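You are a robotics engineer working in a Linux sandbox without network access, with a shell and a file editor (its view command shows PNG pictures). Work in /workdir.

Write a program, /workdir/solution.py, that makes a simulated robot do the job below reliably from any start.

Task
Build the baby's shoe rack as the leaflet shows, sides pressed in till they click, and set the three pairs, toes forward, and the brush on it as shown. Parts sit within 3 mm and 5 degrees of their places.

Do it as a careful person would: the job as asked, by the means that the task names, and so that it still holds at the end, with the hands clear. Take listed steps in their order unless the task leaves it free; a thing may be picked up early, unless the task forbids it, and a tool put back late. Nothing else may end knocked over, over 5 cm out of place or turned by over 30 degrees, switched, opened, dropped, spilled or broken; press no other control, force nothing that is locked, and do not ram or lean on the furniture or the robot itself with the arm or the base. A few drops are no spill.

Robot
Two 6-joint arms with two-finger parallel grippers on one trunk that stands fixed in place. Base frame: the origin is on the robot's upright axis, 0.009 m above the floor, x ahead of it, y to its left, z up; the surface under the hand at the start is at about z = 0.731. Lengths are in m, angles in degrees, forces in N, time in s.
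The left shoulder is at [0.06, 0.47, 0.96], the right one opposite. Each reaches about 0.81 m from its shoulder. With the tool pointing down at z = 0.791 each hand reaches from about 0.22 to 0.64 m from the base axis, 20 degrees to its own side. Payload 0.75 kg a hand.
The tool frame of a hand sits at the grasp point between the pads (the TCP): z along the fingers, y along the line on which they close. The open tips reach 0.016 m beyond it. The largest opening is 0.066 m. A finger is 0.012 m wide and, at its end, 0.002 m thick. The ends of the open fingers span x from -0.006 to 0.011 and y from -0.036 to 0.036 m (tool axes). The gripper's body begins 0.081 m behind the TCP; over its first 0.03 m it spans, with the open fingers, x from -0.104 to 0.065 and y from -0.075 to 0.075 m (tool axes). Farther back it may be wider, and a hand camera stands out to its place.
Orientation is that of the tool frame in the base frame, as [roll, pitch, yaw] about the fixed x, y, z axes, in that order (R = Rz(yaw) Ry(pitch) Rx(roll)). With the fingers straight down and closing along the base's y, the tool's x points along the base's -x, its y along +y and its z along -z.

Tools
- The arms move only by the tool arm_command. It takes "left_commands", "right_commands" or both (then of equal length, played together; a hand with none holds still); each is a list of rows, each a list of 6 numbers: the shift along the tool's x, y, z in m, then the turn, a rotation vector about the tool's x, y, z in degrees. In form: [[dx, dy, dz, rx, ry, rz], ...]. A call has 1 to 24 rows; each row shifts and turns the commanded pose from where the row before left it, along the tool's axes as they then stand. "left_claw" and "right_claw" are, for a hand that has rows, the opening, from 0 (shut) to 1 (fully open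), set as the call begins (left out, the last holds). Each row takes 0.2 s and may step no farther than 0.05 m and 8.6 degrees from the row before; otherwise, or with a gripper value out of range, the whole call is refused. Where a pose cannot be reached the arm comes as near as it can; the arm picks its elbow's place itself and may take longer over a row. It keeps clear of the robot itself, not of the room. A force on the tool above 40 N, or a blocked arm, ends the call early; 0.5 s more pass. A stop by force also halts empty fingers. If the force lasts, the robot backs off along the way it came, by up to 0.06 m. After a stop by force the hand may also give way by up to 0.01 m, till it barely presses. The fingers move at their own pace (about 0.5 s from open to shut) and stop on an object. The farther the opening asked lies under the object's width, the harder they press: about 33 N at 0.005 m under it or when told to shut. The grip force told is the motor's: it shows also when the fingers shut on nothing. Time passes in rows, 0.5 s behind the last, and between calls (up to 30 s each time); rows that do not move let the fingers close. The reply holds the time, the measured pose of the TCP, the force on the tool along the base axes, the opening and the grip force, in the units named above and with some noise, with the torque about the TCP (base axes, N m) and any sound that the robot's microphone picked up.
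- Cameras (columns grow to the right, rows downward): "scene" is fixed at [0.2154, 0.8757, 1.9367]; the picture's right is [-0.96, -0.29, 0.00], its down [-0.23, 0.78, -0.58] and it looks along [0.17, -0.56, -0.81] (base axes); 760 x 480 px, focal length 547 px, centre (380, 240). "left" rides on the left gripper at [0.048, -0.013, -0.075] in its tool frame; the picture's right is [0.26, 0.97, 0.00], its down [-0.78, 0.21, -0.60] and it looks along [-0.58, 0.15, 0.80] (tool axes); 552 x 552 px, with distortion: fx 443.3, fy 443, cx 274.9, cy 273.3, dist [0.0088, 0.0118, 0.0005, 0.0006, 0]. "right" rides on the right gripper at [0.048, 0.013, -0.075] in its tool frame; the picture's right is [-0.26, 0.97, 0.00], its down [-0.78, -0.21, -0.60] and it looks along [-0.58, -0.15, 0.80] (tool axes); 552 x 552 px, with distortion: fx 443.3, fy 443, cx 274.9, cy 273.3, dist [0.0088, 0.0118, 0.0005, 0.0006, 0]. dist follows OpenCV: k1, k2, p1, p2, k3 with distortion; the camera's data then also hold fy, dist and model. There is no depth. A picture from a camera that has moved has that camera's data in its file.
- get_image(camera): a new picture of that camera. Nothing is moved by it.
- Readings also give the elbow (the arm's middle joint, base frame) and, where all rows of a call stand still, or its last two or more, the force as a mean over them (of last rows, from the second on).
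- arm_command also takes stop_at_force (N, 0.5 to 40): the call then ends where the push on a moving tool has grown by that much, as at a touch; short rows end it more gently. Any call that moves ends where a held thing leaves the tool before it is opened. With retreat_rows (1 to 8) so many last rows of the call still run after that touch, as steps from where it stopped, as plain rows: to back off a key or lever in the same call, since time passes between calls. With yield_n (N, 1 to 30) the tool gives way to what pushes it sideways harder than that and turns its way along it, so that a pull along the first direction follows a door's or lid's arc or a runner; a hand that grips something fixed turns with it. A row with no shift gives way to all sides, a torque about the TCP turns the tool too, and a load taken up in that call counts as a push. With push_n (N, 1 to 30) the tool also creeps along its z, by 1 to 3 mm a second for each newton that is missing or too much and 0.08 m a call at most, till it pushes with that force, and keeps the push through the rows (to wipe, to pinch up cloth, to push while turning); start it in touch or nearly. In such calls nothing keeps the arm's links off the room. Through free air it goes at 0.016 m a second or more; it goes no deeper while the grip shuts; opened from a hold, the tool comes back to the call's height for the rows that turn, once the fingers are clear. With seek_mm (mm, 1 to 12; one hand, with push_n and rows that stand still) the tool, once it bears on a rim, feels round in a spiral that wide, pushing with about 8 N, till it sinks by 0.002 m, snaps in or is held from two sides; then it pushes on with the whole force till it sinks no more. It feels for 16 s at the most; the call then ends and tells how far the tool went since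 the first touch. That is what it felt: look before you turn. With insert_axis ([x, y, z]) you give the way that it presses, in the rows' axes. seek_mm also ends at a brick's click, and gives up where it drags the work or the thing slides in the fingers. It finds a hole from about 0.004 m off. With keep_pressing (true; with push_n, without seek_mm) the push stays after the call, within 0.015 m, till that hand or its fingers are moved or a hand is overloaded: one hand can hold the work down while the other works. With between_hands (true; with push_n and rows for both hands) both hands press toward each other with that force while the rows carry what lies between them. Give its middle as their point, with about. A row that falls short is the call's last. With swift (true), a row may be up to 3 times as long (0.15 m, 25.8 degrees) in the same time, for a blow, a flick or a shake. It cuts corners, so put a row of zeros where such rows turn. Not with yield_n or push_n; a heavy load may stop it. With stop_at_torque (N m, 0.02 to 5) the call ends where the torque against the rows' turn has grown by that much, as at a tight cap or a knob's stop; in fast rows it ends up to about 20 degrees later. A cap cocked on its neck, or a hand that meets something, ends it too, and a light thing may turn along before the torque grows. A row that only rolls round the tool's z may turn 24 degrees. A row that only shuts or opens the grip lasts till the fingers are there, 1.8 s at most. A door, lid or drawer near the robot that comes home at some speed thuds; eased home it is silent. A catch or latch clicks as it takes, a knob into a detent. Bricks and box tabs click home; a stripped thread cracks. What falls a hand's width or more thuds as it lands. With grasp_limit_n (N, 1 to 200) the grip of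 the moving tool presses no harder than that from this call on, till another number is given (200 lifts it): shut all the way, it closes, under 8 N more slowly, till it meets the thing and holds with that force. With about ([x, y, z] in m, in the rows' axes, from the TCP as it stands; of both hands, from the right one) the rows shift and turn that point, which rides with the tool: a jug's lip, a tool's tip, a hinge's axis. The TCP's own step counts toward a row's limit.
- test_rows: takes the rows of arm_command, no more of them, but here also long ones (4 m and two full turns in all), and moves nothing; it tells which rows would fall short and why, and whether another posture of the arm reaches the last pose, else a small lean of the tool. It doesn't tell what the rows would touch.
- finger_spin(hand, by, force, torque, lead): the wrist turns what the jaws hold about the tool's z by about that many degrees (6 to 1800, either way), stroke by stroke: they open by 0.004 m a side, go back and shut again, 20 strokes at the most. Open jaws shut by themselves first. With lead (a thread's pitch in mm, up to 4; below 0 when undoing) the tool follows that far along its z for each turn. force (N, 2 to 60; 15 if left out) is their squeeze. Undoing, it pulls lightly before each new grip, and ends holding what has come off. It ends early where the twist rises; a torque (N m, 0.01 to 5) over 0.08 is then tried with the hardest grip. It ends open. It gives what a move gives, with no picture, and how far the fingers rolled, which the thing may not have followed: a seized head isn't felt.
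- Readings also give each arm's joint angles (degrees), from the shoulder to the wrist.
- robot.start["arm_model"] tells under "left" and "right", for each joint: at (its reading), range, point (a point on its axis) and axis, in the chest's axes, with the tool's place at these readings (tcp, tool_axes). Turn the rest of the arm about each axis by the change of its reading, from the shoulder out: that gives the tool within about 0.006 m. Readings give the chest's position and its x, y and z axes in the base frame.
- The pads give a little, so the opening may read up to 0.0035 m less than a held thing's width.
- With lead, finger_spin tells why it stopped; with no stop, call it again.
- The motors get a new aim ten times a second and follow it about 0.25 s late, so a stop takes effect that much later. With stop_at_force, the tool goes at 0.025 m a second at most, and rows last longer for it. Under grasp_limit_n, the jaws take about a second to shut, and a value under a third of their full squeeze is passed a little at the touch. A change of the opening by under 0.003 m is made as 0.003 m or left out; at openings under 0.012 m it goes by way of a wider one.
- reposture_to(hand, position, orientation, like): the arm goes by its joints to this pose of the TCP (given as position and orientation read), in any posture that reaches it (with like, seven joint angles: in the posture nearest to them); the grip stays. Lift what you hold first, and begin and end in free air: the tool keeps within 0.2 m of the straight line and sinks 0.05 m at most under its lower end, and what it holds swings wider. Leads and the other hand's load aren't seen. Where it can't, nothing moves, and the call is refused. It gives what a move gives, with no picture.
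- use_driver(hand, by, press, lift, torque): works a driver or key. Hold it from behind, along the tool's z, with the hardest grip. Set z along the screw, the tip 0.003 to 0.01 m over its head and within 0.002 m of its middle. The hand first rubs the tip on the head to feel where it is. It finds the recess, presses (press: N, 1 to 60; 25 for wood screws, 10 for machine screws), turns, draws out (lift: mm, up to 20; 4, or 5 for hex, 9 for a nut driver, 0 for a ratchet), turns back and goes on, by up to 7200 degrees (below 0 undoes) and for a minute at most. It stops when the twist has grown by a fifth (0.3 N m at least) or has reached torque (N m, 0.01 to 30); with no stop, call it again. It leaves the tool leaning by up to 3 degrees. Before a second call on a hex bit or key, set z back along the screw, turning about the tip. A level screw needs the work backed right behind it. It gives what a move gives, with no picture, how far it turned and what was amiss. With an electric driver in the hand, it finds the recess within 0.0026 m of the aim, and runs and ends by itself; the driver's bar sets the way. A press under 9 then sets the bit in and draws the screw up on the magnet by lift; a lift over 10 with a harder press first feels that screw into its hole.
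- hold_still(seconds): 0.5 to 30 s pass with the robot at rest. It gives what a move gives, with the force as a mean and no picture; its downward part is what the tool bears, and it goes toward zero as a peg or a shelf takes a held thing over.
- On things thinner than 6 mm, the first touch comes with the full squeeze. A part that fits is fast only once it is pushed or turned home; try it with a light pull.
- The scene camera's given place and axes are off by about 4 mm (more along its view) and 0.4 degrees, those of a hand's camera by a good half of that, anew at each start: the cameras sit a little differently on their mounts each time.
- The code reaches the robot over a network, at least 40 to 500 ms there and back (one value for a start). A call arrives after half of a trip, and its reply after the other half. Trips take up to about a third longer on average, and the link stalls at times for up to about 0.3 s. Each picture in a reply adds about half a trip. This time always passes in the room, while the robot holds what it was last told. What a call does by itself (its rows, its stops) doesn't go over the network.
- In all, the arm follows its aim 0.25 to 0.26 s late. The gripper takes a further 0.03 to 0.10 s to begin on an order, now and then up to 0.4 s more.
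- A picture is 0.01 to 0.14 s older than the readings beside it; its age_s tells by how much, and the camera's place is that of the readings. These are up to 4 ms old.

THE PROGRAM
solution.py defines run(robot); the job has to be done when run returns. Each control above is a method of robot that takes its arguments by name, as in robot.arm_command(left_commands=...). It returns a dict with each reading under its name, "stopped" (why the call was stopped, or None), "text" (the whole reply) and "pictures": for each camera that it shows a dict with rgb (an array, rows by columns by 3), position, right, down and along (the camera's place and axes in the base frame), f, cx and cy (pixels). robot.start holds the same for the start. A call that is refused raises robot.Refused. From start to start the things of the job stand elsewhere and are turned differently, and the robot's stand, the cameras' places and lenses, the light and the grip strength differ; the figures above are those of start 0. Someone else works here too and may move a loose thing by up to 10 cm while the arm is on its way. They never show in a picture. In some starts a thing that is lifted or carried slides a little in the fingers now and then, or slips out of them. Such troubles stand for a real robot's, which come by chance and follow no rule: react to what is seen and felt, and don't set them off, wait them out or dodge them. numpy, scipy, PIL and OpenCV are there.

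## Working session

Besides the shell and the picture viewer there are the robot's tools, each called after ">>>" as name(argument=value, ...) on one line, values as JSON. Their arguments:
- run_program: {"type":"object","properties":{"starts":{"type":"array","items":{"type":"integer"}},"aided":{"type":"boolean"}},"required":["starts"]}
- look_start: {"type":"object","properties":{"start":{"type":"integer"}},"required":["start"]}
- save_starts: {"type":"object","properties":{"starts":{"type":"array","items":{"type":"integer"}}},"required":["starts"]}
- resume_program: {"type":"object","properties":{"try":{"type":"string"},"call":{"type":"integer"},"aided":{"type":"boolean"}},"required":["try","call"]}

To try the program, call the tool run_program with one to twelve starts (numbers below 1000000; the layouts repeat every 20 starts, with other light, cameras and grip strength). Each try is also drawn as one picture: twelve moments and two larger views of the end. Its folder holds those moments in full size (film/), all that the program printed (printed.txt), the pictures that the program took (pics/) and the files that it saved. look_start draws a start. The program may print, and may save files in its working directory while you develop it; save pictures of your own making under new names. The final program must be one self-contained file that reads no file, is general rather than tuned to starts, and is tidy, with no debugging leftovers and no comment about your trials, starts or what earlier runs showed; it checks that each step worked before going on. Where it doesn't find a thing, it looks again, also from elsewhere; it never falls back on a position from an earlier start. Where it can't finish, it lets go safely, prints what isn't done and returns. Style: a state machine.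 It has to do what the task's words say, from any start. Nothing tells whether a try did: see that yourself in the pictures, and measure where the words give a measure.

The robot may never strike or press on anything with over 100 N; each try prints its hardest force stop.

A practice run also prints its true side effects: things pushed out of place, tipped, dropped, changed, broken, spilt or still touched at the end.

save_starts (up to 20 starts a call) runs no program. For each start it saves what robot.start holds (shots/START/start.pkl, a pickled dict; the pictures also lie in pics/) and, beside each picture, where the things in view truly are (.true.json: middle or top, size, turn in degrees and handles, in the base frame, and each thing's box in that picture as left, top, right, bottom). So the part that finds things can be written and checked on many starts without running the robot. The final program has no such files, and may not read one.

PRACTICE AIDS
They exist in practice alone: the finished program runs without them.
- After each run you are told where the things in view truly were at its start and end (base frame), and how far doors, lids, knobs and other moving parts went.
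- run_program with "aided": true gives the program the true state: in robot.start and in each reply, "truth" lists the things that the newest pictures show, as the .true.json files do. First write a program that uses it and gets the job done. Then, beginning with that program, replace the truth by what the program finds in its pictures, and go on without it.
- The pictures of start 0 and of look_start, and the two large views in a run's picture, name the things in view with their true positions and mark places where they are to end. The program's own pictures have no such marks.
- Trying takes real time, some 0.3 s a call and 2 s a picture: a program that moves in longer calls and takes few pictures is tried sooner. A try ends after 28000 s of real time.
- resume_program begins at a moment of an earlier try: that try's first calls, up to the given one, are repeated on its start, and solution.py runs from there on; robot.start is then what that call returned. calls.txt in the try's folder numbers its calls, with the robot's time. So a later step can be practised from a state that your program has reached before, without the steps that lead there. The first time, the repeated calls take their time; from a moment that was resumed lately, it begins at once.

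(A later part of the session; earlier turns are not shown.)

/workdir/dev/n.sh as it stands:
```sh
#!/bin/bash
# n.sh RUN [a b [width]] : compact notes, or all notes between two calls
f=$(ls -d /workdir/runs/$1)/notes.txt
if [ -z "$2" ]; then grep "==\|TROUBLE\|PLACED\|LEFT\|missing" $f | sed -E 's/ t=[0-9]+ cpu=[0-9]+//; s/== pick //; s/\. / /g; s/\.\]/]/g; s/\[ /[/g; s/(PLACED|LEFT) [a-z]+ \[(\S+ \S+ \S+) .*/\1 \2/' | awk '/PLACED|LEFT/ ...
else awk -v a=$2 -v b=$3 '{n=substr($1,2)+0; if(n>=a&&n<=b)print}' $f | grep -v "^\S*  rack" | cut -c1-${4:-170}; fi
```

>>> run_program(starts=[109,110,111,112,113,114,115,116,117], aided=true)

```text
start 109: the program ran to its end; ended at 1809 s after 1073 calls; force stops 0; side effects: none; picture: runs/025_start109/film.png
truly, at the start (base frame, m): rack plinth middle [0.444, 0.054, 0.756], turned -105.0 degrees; rack slat middle [0.356, 0.367, 0.756], turned -103.0 degrees; rack slat middle [0.412, 0.36, 0.756], turned -96.0 degrees; rack slat middle [0.497, 0.36, 0.756], turned -96.0 degrees; heel rail middle [0.45, 0.354, 0.764], turned -99.0 degrees; rack slat middle [0.563, 0.344, 0.756], turned -103.0 degrees; rack slat middle [0.734, 0.32, 0.756], turned 71.0 degrees; rack slat middle [0.661, 0.345, 0.756], turned -99.0 degrees; heel rail middle [0.623, 0.366, 0.764], turned -99.0 degrees; pram shoe middle [0.585, -0.261, 0.762], turned -81.0 degrees; pram shoe middle [0.608, -0.436, 0.762], turned 8.0 degrees; pram shoe middle [0.48, -0.416, 0.762], turned 53.0 degrees; pram shoe middle [0.318, -0.333, 0.762], turned 159.0 degrees; pram shoe middle [0.41, -0.221, 0.762], turned 73.0 degrees; pram shoe middle [0.429, -0.303, 0.762], turned 78.0 degrees; small shoe brush middle [0.672, -0.055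, 0.761], turned -22.0 degrees
truly, at the end (base frame, m): rack plinth middle [0.443, 0.055, 0.756], turned -105.0 degrees; rack slat middle [0.524, 0.034, 0.84], turned -105.0 degrees; rack slat middle [0.336, 0.083, 0.785], turned 75.0 degrees; rack slat middle [0.399, 0.066, 0.785], turned 75.0 degrees; heel rail middle [0.555, 0.025, 0.848], turned -105.0 degrees; rack slat middle [0.367, 0.075, 0.785], turned 75.0 degrees; rack slat middle [0.494, 0.042, 0.84], turned 75.0 degrees; rack slat middle [0.463, 0.05, 0.84], turned -105.0 degrees; heel rail middle [0.43, 0.059, 0.793], turned 75.0 degrees; pram shoe middle [0.386, 0.143, 0.807], turned 74.0 degrees; pram shoe middle [0.377, 0.101, 0.807], turned 76.0 degrees; pram shoe middle [0.362, 0.048, 0.807], turned 74.0 degrees; pram shoe middle [0.35, 0.005, 0.807], turned 76.0 degrees; pram shoe middle [0.513, 0.111, 0.862], turned 75.0 degrees; pram shoe middle [0.503, 0.068, 0.862], turned 75.0 degrees; small shoe brush middle [0.48, -0.006, 0.861], turned -105.0 degrees
The rack is built and filled.
placed 17 moves 25 troubles 0

start 110: the program ran to its end; ended at 2261 s after 1169 calls; force stops 1, the hardest at 40 N; side effects: none; picture: runs/025_start110/film.png
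truly, at the start (base frame, m): rack plinth middle [0.377, 0.075, 0.748], turned -84.0 degrees; rack slat middle [0.209, 0.364, 0.748], turned -83.0 degrees; rack slat middle [0.246, 0.356, 0.748], turned -82.0 degrees; rack slat middle [0.356, 0.357, 0.748], turned -83.0 degrees; heel rail middle [0.323, 0.361, 0.756], turned -83.0 degrees; rack slat middle [0.414, 0.484, 0.748], turned 93.0 degrees; rack slat middle [0.604, 0.275, 0.748], turned 82.0 degrees; rack slat middle [0.52, 0.375, 0.748], turned -82.0 degrees; heel rail middle [0.48, 0.378, 0.756], turned -83.0 degrees; pram shoe middle [0.623, -0.223, 0.754], turned 70.0 degrees; pram shoe middle [0.687, -0.33, 0.754], turned -123.0 degrees; pram shoe middle [0.493, -0.231, 0.754], turned -94.0 degrees; pram shoe middle [0.357, -0.322, 0.754], turned 80.0 degrees; pram shoe middle [0.64, -0.047, 0.754], turned -150.0 degrees; pram shoe middle [0.546, -0.383, 0.754], turned -81.0 degrees; small shoe brush middle [0.592, 0.081, 0.753], turned -122.0 degrees
truly, at the end (base frame, m): rack plinth middle [0.377, 0.075, 0.748], turned -84.0 degrees; rack slat middle [0.299, 0.067, 0.777], turned 96.0 degrees; rack slat middle [0.331, 0.07, 0.777], turned -84.0 degrees; rack slat middle [0.397, 0.077, 0.832], turned 96.0 degrees; heel rail middle [0.363, 0.073, 0.785], turned 96.0 degrees; rack slat middle [0.461, 0.083, 0.832], turned 96.0 degrees; rack slat middle [0.428, 0.08, 0.832], turned 96.0 degrees; rack slat middle [0.267, 0.064, 0.777], turned 96.0 degrees; heel rail middle [0.492, 0.087, 0.84], turned -84.0 degrees; pram shoe middle [0.293, 0.138, 0.799], turned 95.0 degrees; pram shoe middle [0.298, 0.096, 0.799], turned 97.0 degrees; pram shoe middle [0.302, 0.039, 0.799], turned 95.0 degrees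; pram shoe middle [0.307, -0.003, 0.799], turned 98.0 degrees; pram shoe middle [0.659, -0.041, 0.754], turned -151.0 degrees; pram shoe middle [0.428, 0.107, 0.854], turned 95.0 degrees; small shoe brush middle [0.348, 0.259, 0.751], turned -115.0 degrees
placed 15 moves 29 troubles 5

start 111: the program ran to its end; ended at 1980 s after 1267 calls; force stops 0; side effects: none; picture: runs/025_start111/film.png
truly, at the start (base frame, m): rack plinth middle [0.362, 0.017, 0.754], turned -91.0 degrees; rack slat middle [0.183, 0.331, 0.754], turned -87.0 degrees; rack slat middle [0.219, 0.316, 0.754], turned -89.0 degrees; rack slat middle [0.335, 0.297, 0.754], turned -88.0 degrees; heel rail middle [0.299, 0.317, 0.762], turned -87.0 degrees; rack slat middle [0.375, 0.314, 0.754], turned -84.0 degrees; rack slat middle [0.432, 0.335, 0.754], turned -82.0 degrees; rack slat middle [0.573, 0.232, 0.754], turned -80.0 degrees; heel rail middle [0.498, 0.361, 0.762], turned -90.0 degrees; pram shoe middle [0.671, -0.257, 0.76], turned 96.0 degrees; pram shoe middle [0.507, -0.436, 0.76], turned -101.0 degrees; pram shoe middle [0.573, -0.213, 0.76], turned 176.0 degrees; pram shoe middle [0.29, -0.401, 0.76], turned 97.0 degrees; pram shoe middle [0.331, -0.268, 0.76], turned 88.0 degrees; pram shoe middle [0.417, -0.341, 0.76], turned 85.0 degrees; small shoe brush middle [0.613, -0.06, 0.759], turned -169.0 degrees
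truly, at the end (base frame, m): rack plinth middle [0.362, 0.017, 0.754], turned -91.0 degrees; rack slat middle [0.183, 0.331, 0.754], turned -87.0 degrees; rack slat middle [0.283, 0.019, 0.783], turned 89.0 degrees; rack slat middle [0.316, 0.018, 0.783], turned 89.0 degrees; heel rail middle [0.594, 0.382, 0.762], turned 122.0 degrees; rack slat middle [0.382, 0.018, 0.838], turned -90.0 degrees; rack slat middle [0.446, 0.016, 0.838], turned -91.0 degrees; rack slat middle [0.414, 0.017, 0.838], turned -91.0 degrees; heel rail middle [0.405, 0.33, 0.762], turned 83.0 degrees; pram shoe middle [0.671, -0.257, 0.76], turned 96.0 degrees; pram shoe middle [0.507, -0.436, 0.76], turned -101.0 degrees; pram shoe middle [0.573, -0.213, 0.76], turned 176.0 degrees; pram shoe middle [0.29, -0.401, 0.76], turned 97.0 degrees; pram shoe middle [0.331, -0.268, 0.76], turned 88.0 degrees; pram shoe middle [0.417, -0.341, 0.76], turned 85.0 degrees; stepped side middle [0.363, 0.122, 0.799], turned -91.0 degrees
placed 7 moves 40 troubles 0

start 112: the program ran to its end; ended at 1007 s after 533 calls; force stops 0; side effects: none; picture: runs/025_start112/film.png
truly, at the start (base frame, m): rack plinth middle [0.367, 0.017, 0.746], turned -90.0 degrees; rack slat middle [0.212, 0.291, 0.746], turned -87.0 degrees; rack slat middle [0.27, 0.308, 0.746], turned -95.0 degrees; rack slat middle [0.368, 0.315, 0.746], turned -91.0 degrees; heel rail middle [0.326, 0.333, 0.754], turned -87.0 degrees; rack slat middle [0.412, 0.332, 0.746], turned -88.0 degrees; rack slat middle [0.474, 0.333, 0.746], turned -81.0 degrees; rack slat middle [0.576, 0.113, 0.746], turned 96.0 degrees; heel rail middle [0.623, 0.403, 0.754], turned 56.0 degrees; pram shoe middle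 [0.527, -0.311, 0.751], turned 106.0 degrees; pram shoe middle [0.673, -0.286, 0.751], turned 61.0 degrees; pram shoe middle [0.303, -0.275, 0.751], turned 106.0 degrees; pram shoe middle [0.273, -0.4, 0.751], turned 135.0 degrees; pram shoe middle [0.451, -0.492, 0.751], turned -9.0 degrees; pram shoe middle [0.416, -0.296, 0.751], turned 14.0 degrees; small shoe brush middle [0.61, -0.178, 0.751], turned -147.0 degrees
truly, at the end (base frame, m): rack plinth middle [0.367, 0.017, 0.746], turned -90.0 degrees; rack slat middle [0.212, 0.291, 0.746], turned -87.0 degrees; rack slat middle [0.389, 0.068, 0.815], turned -88.0 degrees; rack slat middle [0.258, 0.017, 0.775], turned 90.0 degrees; heel rail middle [0.326, 0.333, 0.754], turned -87.0 degrees; rack slat middle [0.451, 0.016, 0.83], turned -90.0 degrees; rack slat middle [0.289, 0.017, 0.775], turned 90.0 degrees; rack slat middle [0.419, 0.016, 0.83], turned 90.0 degrees; heel rail middle [0.623, 0.403, 0.754], turned 56.0 degrees; pram shoe middle [0.527, -0.311, 0.751], turned 106.0 degrees; pram shoe middle [0.673, -0.286, 0.751], turned 61.0 degrees; pram shoe middle [0.303, -0.275, 0.751], turned 106.0 degrees; pram shoe middle [0.273, -0.4, 0.751], turned 135.0 degrees; pram shoe middle [0.451, -0.492, 0.751], turned -9.0 degrees; pram shoe middle [0.416, -0.296, 0.751], turned 14.0 degrees; small shoe brush middle [0.61, -0.178, 0.751], turned -147.0 degrees
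Not done; not in place: slat, slat, rail, rail, shoe, shoe, shoe, shoe, shoe, shoe, brush.
placed 6 moves 11 troubles 3

start 113: the program ran to its end; ended at 2189 s after 1082 calls; force stops 0; side effects: none; picture: runs/025_start113/film.png
truly, at the start (base frame, m): rack plinth middle [0.428, 0.001, 0.745], turned -85.0 degrees; rack slat middle [0.279, 0.291, 0.745], turned -83.0 degrees; rack slat middle [0.312, 0.28, 0.745], turned -83.0 degrees; rack slat middle [0.401, 0.284, 0.745], turned -83.0 degrees; heel rail middle [0.347, 0.292, 0.753], turned -86.0 degrees; rack slat middle [0.456, 0.303, 0.745], turned -77.0 degrees; rack slat middle [0.63, 0.239, 0.745], turned 101.0 degrees; rack slat middle [0.555, 0.31, 0.745], turned -81.0 degrees; heel rail middle [0.507, 0.301, 0.753], turned -85.0 degrees; pram shoe middle [0.656, -0.327, 0.751], turned 21.0 degrees; pram shoe middle [0.669, -0.13, 0.751], turned 99.0 degrees; pram shoe middle [0.508, -0.463, 0.751], turned 74.0 degrees; pram shoe middle [0.371, -0.416, 0.751], turned 162.0 degrees; pram shoe middle [0.519, -0.289, 0.751], turned 82.0 degrees; pram shoe middle [0.479, -0.38, 0.751], turned 88.0 degrees; small shoe brush middle [0.711, -0.217, 0.75], turned -167.0 degrees
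truly, at the end (base frame, m): rack plinth middle [0.428, 0.001, 0.745], turned -85.0 degrees; rack slat middle [0.318, -0.009, 0.774], turned 95.0 degrees; rack slat middle [0.48, 0.005, 0.829], turned -85.0 degrees; rack slat middle [0.512, 0.007, 0.829], turned -85.0 degrees; heel rail middle [0.414, -0.001, 0.782], turned -85.0 degrees; rack slat middle [0.35, -0.006, 0.774], turned -85.0 degrees; rack slat middle [0.448, 0.002, 0.829], turned 95.0 degrees; rack slat middle [0.382, -0.003, 0.774], turned 95.0 degrees; heel rail middle [0.543, 0.01, 0.837], turned -85.0 degrees; pram shoe middle [0.345, 0.065, 0.796], turned 93.0 degrees; pram shoe middle [0.349, 0.022, 0.796], turned 95.0 degrees; pram shoe middle [0.355, -0.035, 0.796], turned 93.0 degrees; pram shoe middle [0.358, -0.077, 0.796], turned 96.0 degrees; pram shoe middle [0.476, 0.076, 0.851], turned 94.0 degrees; pram shoe middle [0.479, 0.035, 0.851], turned 96.0 degrees; small shoe brush middle [0.711, -0.217, 0.75], turned -167.0 degrees
Not done; not in place: brush.
placed 16 moves 22 troubles 1

start 114: the program ran to its end; ended at 2398 s after 1213 calls; force stops 0; side effects: none; picture: runs/025_start114/film.png
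truly, at the start (base frame, m): rack plinth middle [0.42, 0.086, 0.74], turned 93.0 degrees; rack slat middle [0.216, 0.377, 0.74], turned -86.0 degrees; rack slat middle [0.267, 0.371, 0.74], turned -90.0 degrees; rack slat middle [0.349, 0.383, 0.74], turned -90.0 degrees; heel rail middle [0.307, 0.369, 0.748], turned -88.0 degrees; rack slat middle [0.558, 0.46, 0.74], turned -85.0 degrees; rack slat middle [0.609, 0.4, 0.74], turned -86.0 degrees; rack slat middle [0.503, 0.428, 0.74], turned -86.0 degrees; heel rail middle [0.439, 0.445, 0.748], turned -96.0 degrees; pram shoe middle [0.7, -0.195, 0.746], turned -103.0 degrees; pram shoe middle [0.483, -0.26, 0.746], turned -92.0 degrees; pram shoe middle [0.349, -0.247, 0.746], turned 99.0 degrees; pram shoe middle [0.279, -0.311, 0.746], turned 94.0 degrees; pram shoe middle [0.619, -0.358, 0.746], turned 47.0 degrees; pram shoe middle [0.39, -0.42, 0.746], turned -14.0 degrees; small shoe brush middle [0.578, -0.114, 0.745], turned -62.0 degrees
truly, at the end (base frame, m): rack plinth middle [0.42, 0.087, 0.74], turned 93.0 degrees; rack slat middle [0.368, 0.084, 0.824], turned -87.0 degrees; rack slat middle [0.4, 0.086, 0.824], turned -87.0 degrees; rack slat middle [0.498, 0.092, 0.769], turned -87.0 degrees; heel rail middle [0.434, 0.088, 0.777], turned -87.0 degrees; rack slat middle [0.337, 0.082, 0.824], turned -87.0 degrees; rack slat middle [0.53, 0.093, 0.769], turned -87.0 degrees; rack slat middle [0.466, 0.09, 0.769], turned -87.0 degrees; heel rail middle [0.305, 0.081, 0.832], turned -87.0 degrees; pram shoe middle [0.5, 0.021, 0.791], turned -88.0 degrees; pram shoe middle [0.498, 0.063, 0.791], turned -86.0 degrees; pram shoe middle [0.496, 0.119, 0.791], turned -87.0 degrees; pram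 shoe middle [0.492, 0.164, 0.791], turned -86.0 degrees; pram shoe middle [0.371, 0.014, 0.846], turned -88.0 degrees; pram shoe middle [0.37, 0.057, 0.846], turned -86.0 degrees; small shoe brush middle [0.548, -0.058, 0.743], turned -73.0 degrees
Not done; not in place: brush.
placed 16 moves 26 troubles 2

start 115: the program ran to its end; ended at 1689 s after 1007 calls; force stops 0; side effects: none; picture: runs/025_start115/film.png
truly, at the start (base frame, m): rack plinth middle [0.369, 0.109, 0.748], turned -91.0 degrees; rack slat middle [0.265, 0.391, 0.748], turned -86.0 degrees; rack slat middle [0.327, 0.416, 0.748], turned -94.0 degrees; rack slat middle [0.41, 0.443, 0.748], turned -94.0 degrees; heel rail middle [0.364, 0.409, 0.756], turned -93.0 degrees; rack slat middle [0.45, 0.432, 0.748], turned -96.0 degrees; rack slat middle [0.489, 0.401, 0.748], turned -93.0 degrees; rack slat middle [0.583, 0.337, 0.748], turned -98.0 degrees; heel rail middle [0.528, 0.394, 0.756], turned -90.0 degrees; pram shoe middle [0.302, -0.358, 0.753], turned 55.0 degrees; pram shoe middle [0.622, -0.339, 0.753], turned 120.0 degrees; pram shoe middle [0.283, -0.179, 0.753], turned 87.0 degrees; pram shoe middle [0.297, -0.242, 0.753], turned 83.0 degrees; pram shoe middle [0.58, -0.18, 0.753], turned 134.0 degrees; pram shoe middle [0.453, -0.319, 0.753], turned 40.0 degrees; small shoe brush middle [0.589, -0.026, 0.753], turned -131.0 degrees
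truly, at the end (base frame, m): rack plinth middle [0.369, 0.109, 0.748], turned -91.0 degrees; rack slat middle [0.421, 0.108, 0.832], turned 89.0 degrees; rack slat middle [0.323, 0.11, 0.777], turned 89.0 degrees; rack slat middle [0.453, 0.107, 0.832], turned 89.0 degrees; heel rail middle [0.355, 0.108, 0.785], turned 89.0 degrees; rack slat middle [0.258, 0.111, 0.777], turned 89.0 degrees; rack slat middle [0.291, 0.111, 0.777], turned 89.0 degrees; rack slat middle [0.389, 0.108, 0.832], turned 89.0 degrees; heel rail middle [0.485, 0.106, 0.84], turned -91.0 degrees; pram shoe middle [0.294, 0.182, 0.799], turned 88.0 degrees; pram shoe middle [0.293, 0.138, 0.799], turned 89.0 degrees; pram shoe middle [0.29, 0.081, 0.799], turned 90.0 degrees; pram shoe middle [0.29, 0.041, 0.799], turned 90.0 degrees; pram shoe middle [0.423, 0.178, 0.854], turned 86.0 degrees; pram shoe middle [0.415, 0.075, 0.854], turned -73.0 degrees; small shoe brush middle [0.626, 0.306, 0.753], turned -168.0 degrees
Not done; not in place: shoe, brush.
placed 15 moves 24 troubles 2

start 116: the program ran to its end; ended at 3685 s after 2164 calls; force stops 0; side effects: wr shoe teal l is still touched; picture: runs/025_start116/film.png
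truly, at the start (base frame, m): rack plinth middle [0.437, 0.019, 0.746], turned -98.0 degrees; rack slat middle [0.331, 0.364, 0.746], turned -96.0 degrees; rack slat middle [0.366, 0.324, 0.746], turned -95.0 degrees; rack slat middle [0.456, 0.321, 0.746], turned -97.0 degrees; heel rail middle [0.425, 0.358, 0.754], turned -96.0 degrees; rack slat middle [0.506, 0.325, 0.746], turned -98.0 degrees; rack slat middle [0.54, 0.31, 0.746], turned -97.0 degrees; rack slat middle [0.64, 0.378, 0.746], turned 91.0 degrees; heel rail middle [0.576, 0.308, 0.754], turned -99.0 degrees; pram shoe middle [0.614, -0.298, 0.752], turned -91.0 degrees; pram shoe middle [0.422, -0.443, 0.752], turned 93.0 degrees; pram shoe middle [0.336, -0.28, 0.752], turned 70.0 degrees; pram shoe middle [0.256, -0.467, 0.752], turned -54.0 degrees; pram shoe middle [0.486, -0.365, 0.752], turned 85.0 degrees; pram shoe middle [0.334, -0.35, 0.752], turned -103.0 degrees; small shoe brush middle [0.665, -0.07, 0.751], turned 133.0 degrees
truly, at the end (base frame, m): rack plinth middle [0.437, 0.02, 0.746], turned -98.0 degrees; rack slat middle [0.488, 0.013, 0.83], turned -98.0 degrees; rack slat middle [0.328, 0.035, 0.775], turned 82.0 degrees; rack slat middle [0.457, 0.017, 0.83], turned -98.0 degrees; heel rail middle [0.423, 0.022, 0.783], turned 82.0 degrees; rack slat middle [0.52, 0.008, 0.83], turned -98.0 degrees; rack slat middle [0.392, 0.026, 0.775], turned 82.0 degrees; rack slat middle [0.36, 0.03, 0.775], turned 82.0 degrees; heel rail middle [0.552, 0.004, 0.838], turned -98.0 degrees; pram shoe middle [0.37, 0.102, 0.797], turned 81.0 degrees; pram shoe middle [0.364, 0.058, 0.797], turned 84.0 degrees; pram shoe middle [0.358, 0.001, 0.797], turned 82.0 degrees;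 pram shoe middle [0.351, -0.04, 0.797], turned 83.0 degrees; pram shoe middle [0.5, 0.088, 0.852], turned 74.0 degrees; pram shoe middle [0.487, 0.058, 0.879], turned 81.0 degrees; small shoe brush middle [0.571, -0.464, 0.751], turned 137.0 degrees
placed 15 moves 32 troubles 10

start 117: the program ran to its end; ended at 2920 s after 1424 calls; force stops 0; side effects: none; picture: runs/025_start117/film.png
truly, at the start (base frame, m): rack plinth middle [0.421, 0.087, 0.753], turned -92.0 degrees; rack slat middle [0.299, 0.363, 0.753], turned -96.0 degrees; rack slat middle [0.348, 0.41, 0.753], turned -93.0 degrees; rack slat middle [0.434, 0.397, 0.753], turned -93.0 degrees; heel rail middle [0.395, 0.369, 0.761], turned 88.0 degrees; rack slat middle [0.472, 0.384, 0.753], turned -92.0 degrees; rack slat middle [0.524, 0.411, 0.753], turned -92.0 degrees; rack slat middle [0.625, 0.378, 0.753], turned -89.0 degrees; heel rail middle [0.556, 0.38, 0.761], turned -92.0 degrees; pram shoe middle [0.617, -0.242, 0.759], turned 117.0 degrees; pram shoe middle [0.418, -0.392, 0.759], turned 3.0 degrees; pram shoe middle [0.299, -0.207, 0.759], turned 75.0 degrees; pram shoe middle [0.296, -0.309, 0.759], turned 43.0 degrees; pram shoe middle [0.474, -0.26, 0.759], turned 176.0 degrees; pram shoe middle [0.642, 0.032, 0.759], turned 174.0 degrees; small shoe brush middle [0.67, -0.353, 0.758], turned 148.0 degrees
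truly, at the end (base frame, m): rack plinth middle [0.421, 0.087, 0.753], turned -92.0 degrees; rack slat middle [0.505, 0.083, 0.837], turned 88.0 degrees; rack slat middle [0.311, 0.092, 0.782], turned 88.0 degrees; rack slat middle [0.344, 0.09, 0.782], turned 88.0 degrees; heel rail middle [0.538, 0.082, 0.845], turned 88.0 degrees; rack slat middle [0.376, 0.089, 0.782], turned 88.0 degrees; rack slat middle [0.473, 0.085, 0.837], turned -93.0 degrees; rack slat middle [0.442, 0.086, 0.837], turned 88.0 degrees; heel rail middle [0.408, 0.088, 0.79], turned 88.0 degrees; pram shoe middle [0.348, 0.16, 0.804], turned 85.0 degrees; pram shoe middle [0.347, 0.118, 0.804], turned 87.0 degrees; pram shoe middle [0.344, 0.062, 0.804], turned 89.0 degrees; pram shoe middle [0.342, 0.019, 0.804], turned 88.0 degrees; pram shoe middle [0.477, 0.155, 0.859], turned 86.0 degrees; pram shoe middle [0.642, 0.032, 0.759], turned 174.0 degrees; small shoe brush middle [0.55, -0.284, 0.758], turned -1.0 degrees
placed 15 moves 40 troubles 1
```

```bash
cd /workdir/dev; for r in 110 112 113 114 115; do echo "--- $r"; ./n.sh 025_start$r | grep -v "survey\|missing" | sed 's/stopped in row \([0-9]*\) ([a-z]* hand): /r\1 /; s/; the commanded.*//' | grep -B1 -A1 "TROUBLE" | grep -v "^--" | cut -c1-125; done
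```

```text
--- 110
[111] shoe 17 left lean-50 roll24 at[1 38 14] cost 16.39 from [652 -45 -1] to [627 46 0]
[121] TROUBLE pick the left hand doesn't hold the shoe
[126] shoe 17 left lean-50 roll16 at[1 38 11] cost 16.76 from [653 -45 5] to [604 65 0]
[138] TROUBLE pick the left hand doesn't hold the shoe
[143] side 4 right lean-0 roll0 at[0 34 72] cost 3.54 from [429 -145 5] to [394 30 16] -> LEFT 0.6 1.79 0.13
[967] shoe 17 right lean10 roll36 at[1 12 15] cost 8.02 from [657 -47 0] to [409 -415 0]
[983] TROUBLE pick the right arm was stopped: r5 the held thing left the tool
[1002] brush 19 left lean-0 roll0 at[0 0 18] cost 0.02 from [614 474 -0] to [373 283 0]
[1023] TROUBLE set_down the left arm was stopped: r4 the force on the tool passed its limit at 40 N (the readings are from af
[1028] brush 19 left lean-0 roll0 at[0 0 18] cost 0.50 from [377 280 17] to [583 294 0]
[1045] brush 19 left lean-0 roll0 at[0 0 18] cost 0.27 from [372 281 -0] to [582 470 0]
[1059] TROUBLE pick the left arm was stopped: r7 the held thing left the tool
[1116] brush 19 left lean-10 roll0 at[0 0 18] cost 0.43 from [362 263 -0] to [341 276 0]
--- 112
[208] slat 7 left lean10 roll0 at[0 0 7] cost 0.38 from [436 339 0] SLOT [0 84 84]
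[282] TROUBLE insert the slat doesn't go into its place
[283] == carry slat 7 left lean11 roll2 at[0 -0 7] cost 0.36 from [461 23 114] SLOT [0 84 84] -> PLACED 0.03 -0.2 0.04
[344] slat 10 left lean10 roll8 at[0 0 6] cost 0.75 from [292 322 0] SLOT [0 52 84]
[348] TROUBLE pick the slat isn't where it was
[348] slat 10 left lean10 roll-8 at[0 0 6] cost 0.75 from [293 322 0] SLOT [0 52 84]
[360] TROUBLE pick the fingers don't get round the slat
[361] slat 9 left lean20 roll0 at[30 0 7] cost 2.00 from [590 113 0] SLOT [-0 52 84] -> PLACED 0.3 -0.33 -1
--- 113
[615] shoe 16 right lean30 roll-8 at[-0 12 9] cost 4.66 from [669 -132 -1] SLOT [-26 -76 45]
[709] TROUBLE insert the shoe doesn't go into its place
[710] == carry shoe 16 right lean33 roll-5 at[-1 14 14] cost 0.91 from [352 20 78] SLOT [-26 -77 45] -> LEFT -0.52 2.55 -0
--- 114
[908] shoe 15 right lean30 roll-8 at[0 12 9] cost 8.17 from [695 -185 -1] to [367 45 100]
[918] TROUBLE pick the fingers don't get round the shoe
[919] shoe 15 right lean-40 roll0 at[0 12 11] cost 8.47 from [696 -185 -1] to [368 34 100] -> LEFT 1.57 0.69 -0.04
[1109] brush 19 right lean-30 roll0 at[0 0 18] cost 5.22 from [572 -103 -1] to [362 123 100]
[1121] TROUBLE pick the right arm was stopped: r8 the held thing left the tool
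[1209] == unload t=2384
--- 115
[300] slat 6 left lean-0 roll0 at[0 0 7] cost 0.07 from [327 396 -0] SLOT [0 52 84]
[313] TROUBLE pick the left arm was stopped: r8 the held thing left the tool
[318] slat 6 left lean-10 roll0 at[0 0 7] cost 0.24 from [320 392 62] SLOT [0 52 84]
[903] shoe 18 left lean-0 roll0 at[0 12 11] cost 0.00 from [419 56 100] SLOT [-26 53 100]
[920] TROUBLE pick the left arm was stopped: r8 the held thing left the tool
[1004] == unload t=1681
```

```bash
cd /workdir && wc -l src/*.py dev/*.py && ls && ls runs 2>/dev/null | tail -30; nproc; free -g
```

```text
   150 src/10_geo.py
   196 src/20_shapes.py
    84 src/30_filter.py
   229 src/40_vision.py
   205 src/50_arm.py
   327 src/60_room.py
   201 src/70_motion.py
   265 src/75_plan.py
   146 src/80_skills.py
   245 src/90_job.py
    10 dev/a1.py
    19 dev/a2.py
    14 dev/b1.py
    41 dev/base0.py
     4 dev/crop.py
     8 dev/d1.py
    18 dev/d2.py
     9 dev/d3.py
    19 dev/e1.py
    62 dev/e2.py
    25 dev/e3.py
    31 dev/e4.py
     3 dev/ed.py
    12 dev/f1.py
    24 dev/f2.py
    30 dev/f3.py
    12 dev/g1.py
    12 dev/g2.py
   127 dev/geo0.py
     9 dev/h1.py
    76 dev/harness.py
    13 dev/j1.py
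    28 dev/j2.py
     9 dev/j3.py
    30 dev/j4.py
     8 dev/j5.py
    12 dev/j6.py
    25 dev/j7.py
    51 dev/k1.py
    12 dev/k2.py
    34 dev/k3.py
    23 dev/kin0.py
    22 dev/lay.py
    45 dev/lib.py
    20 dev/look0.py
    48 dev/m1.py
    13 dev/mont.py
    28 dev/p1.py
    19 dev/p2.py
    15 dev/p3.py
    12 dev/plot.py
    21 dev/q1.py
     6 dev/q2.py
    34 dev/rect.py
    16 dev/run_body.py
    26 dev/run_dev.py
    20 dev/run_ik.py
     8 dev/run_lim.py
    10 dev/run_survey.py
     8 dev/s1.py
    47 dev/s2.py
    12 dev/sheet.py
     3 dev/t1.py
    25 dev/t2.py
    44 dev/t3.py
    14 dev/t4.py
    23 dev/t5.py
     6 dev/t6.py
     8 dev/tb.py
    13 dev/tr.py
     8 dev/v.py
    30 dev/vis0.py
     8 dev/w1.py
    25 dev/x1.py
    12 dev/x2.py
  3507 total
dev
pics
runs
shots
solution.py
src
start0
011_start6
012_start6
013_start6
014_start6
015_start6
016_start6
017_start6
018_start6
019_start6
020_start6
021_start6
022_start6
023_start100
023_start101
023_start102
023_start103
023_start104
023_start105
023_start107
023_start108
024_start14
025_start109
025_start110
025_start111
025_start112
025_start113
025_start114
025_start115
025_start116
025_start117
2
               total        used        free      shared  buff/cache   available
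Mem:               3           0           3           0           0           3
Swap:              0           0           0
```

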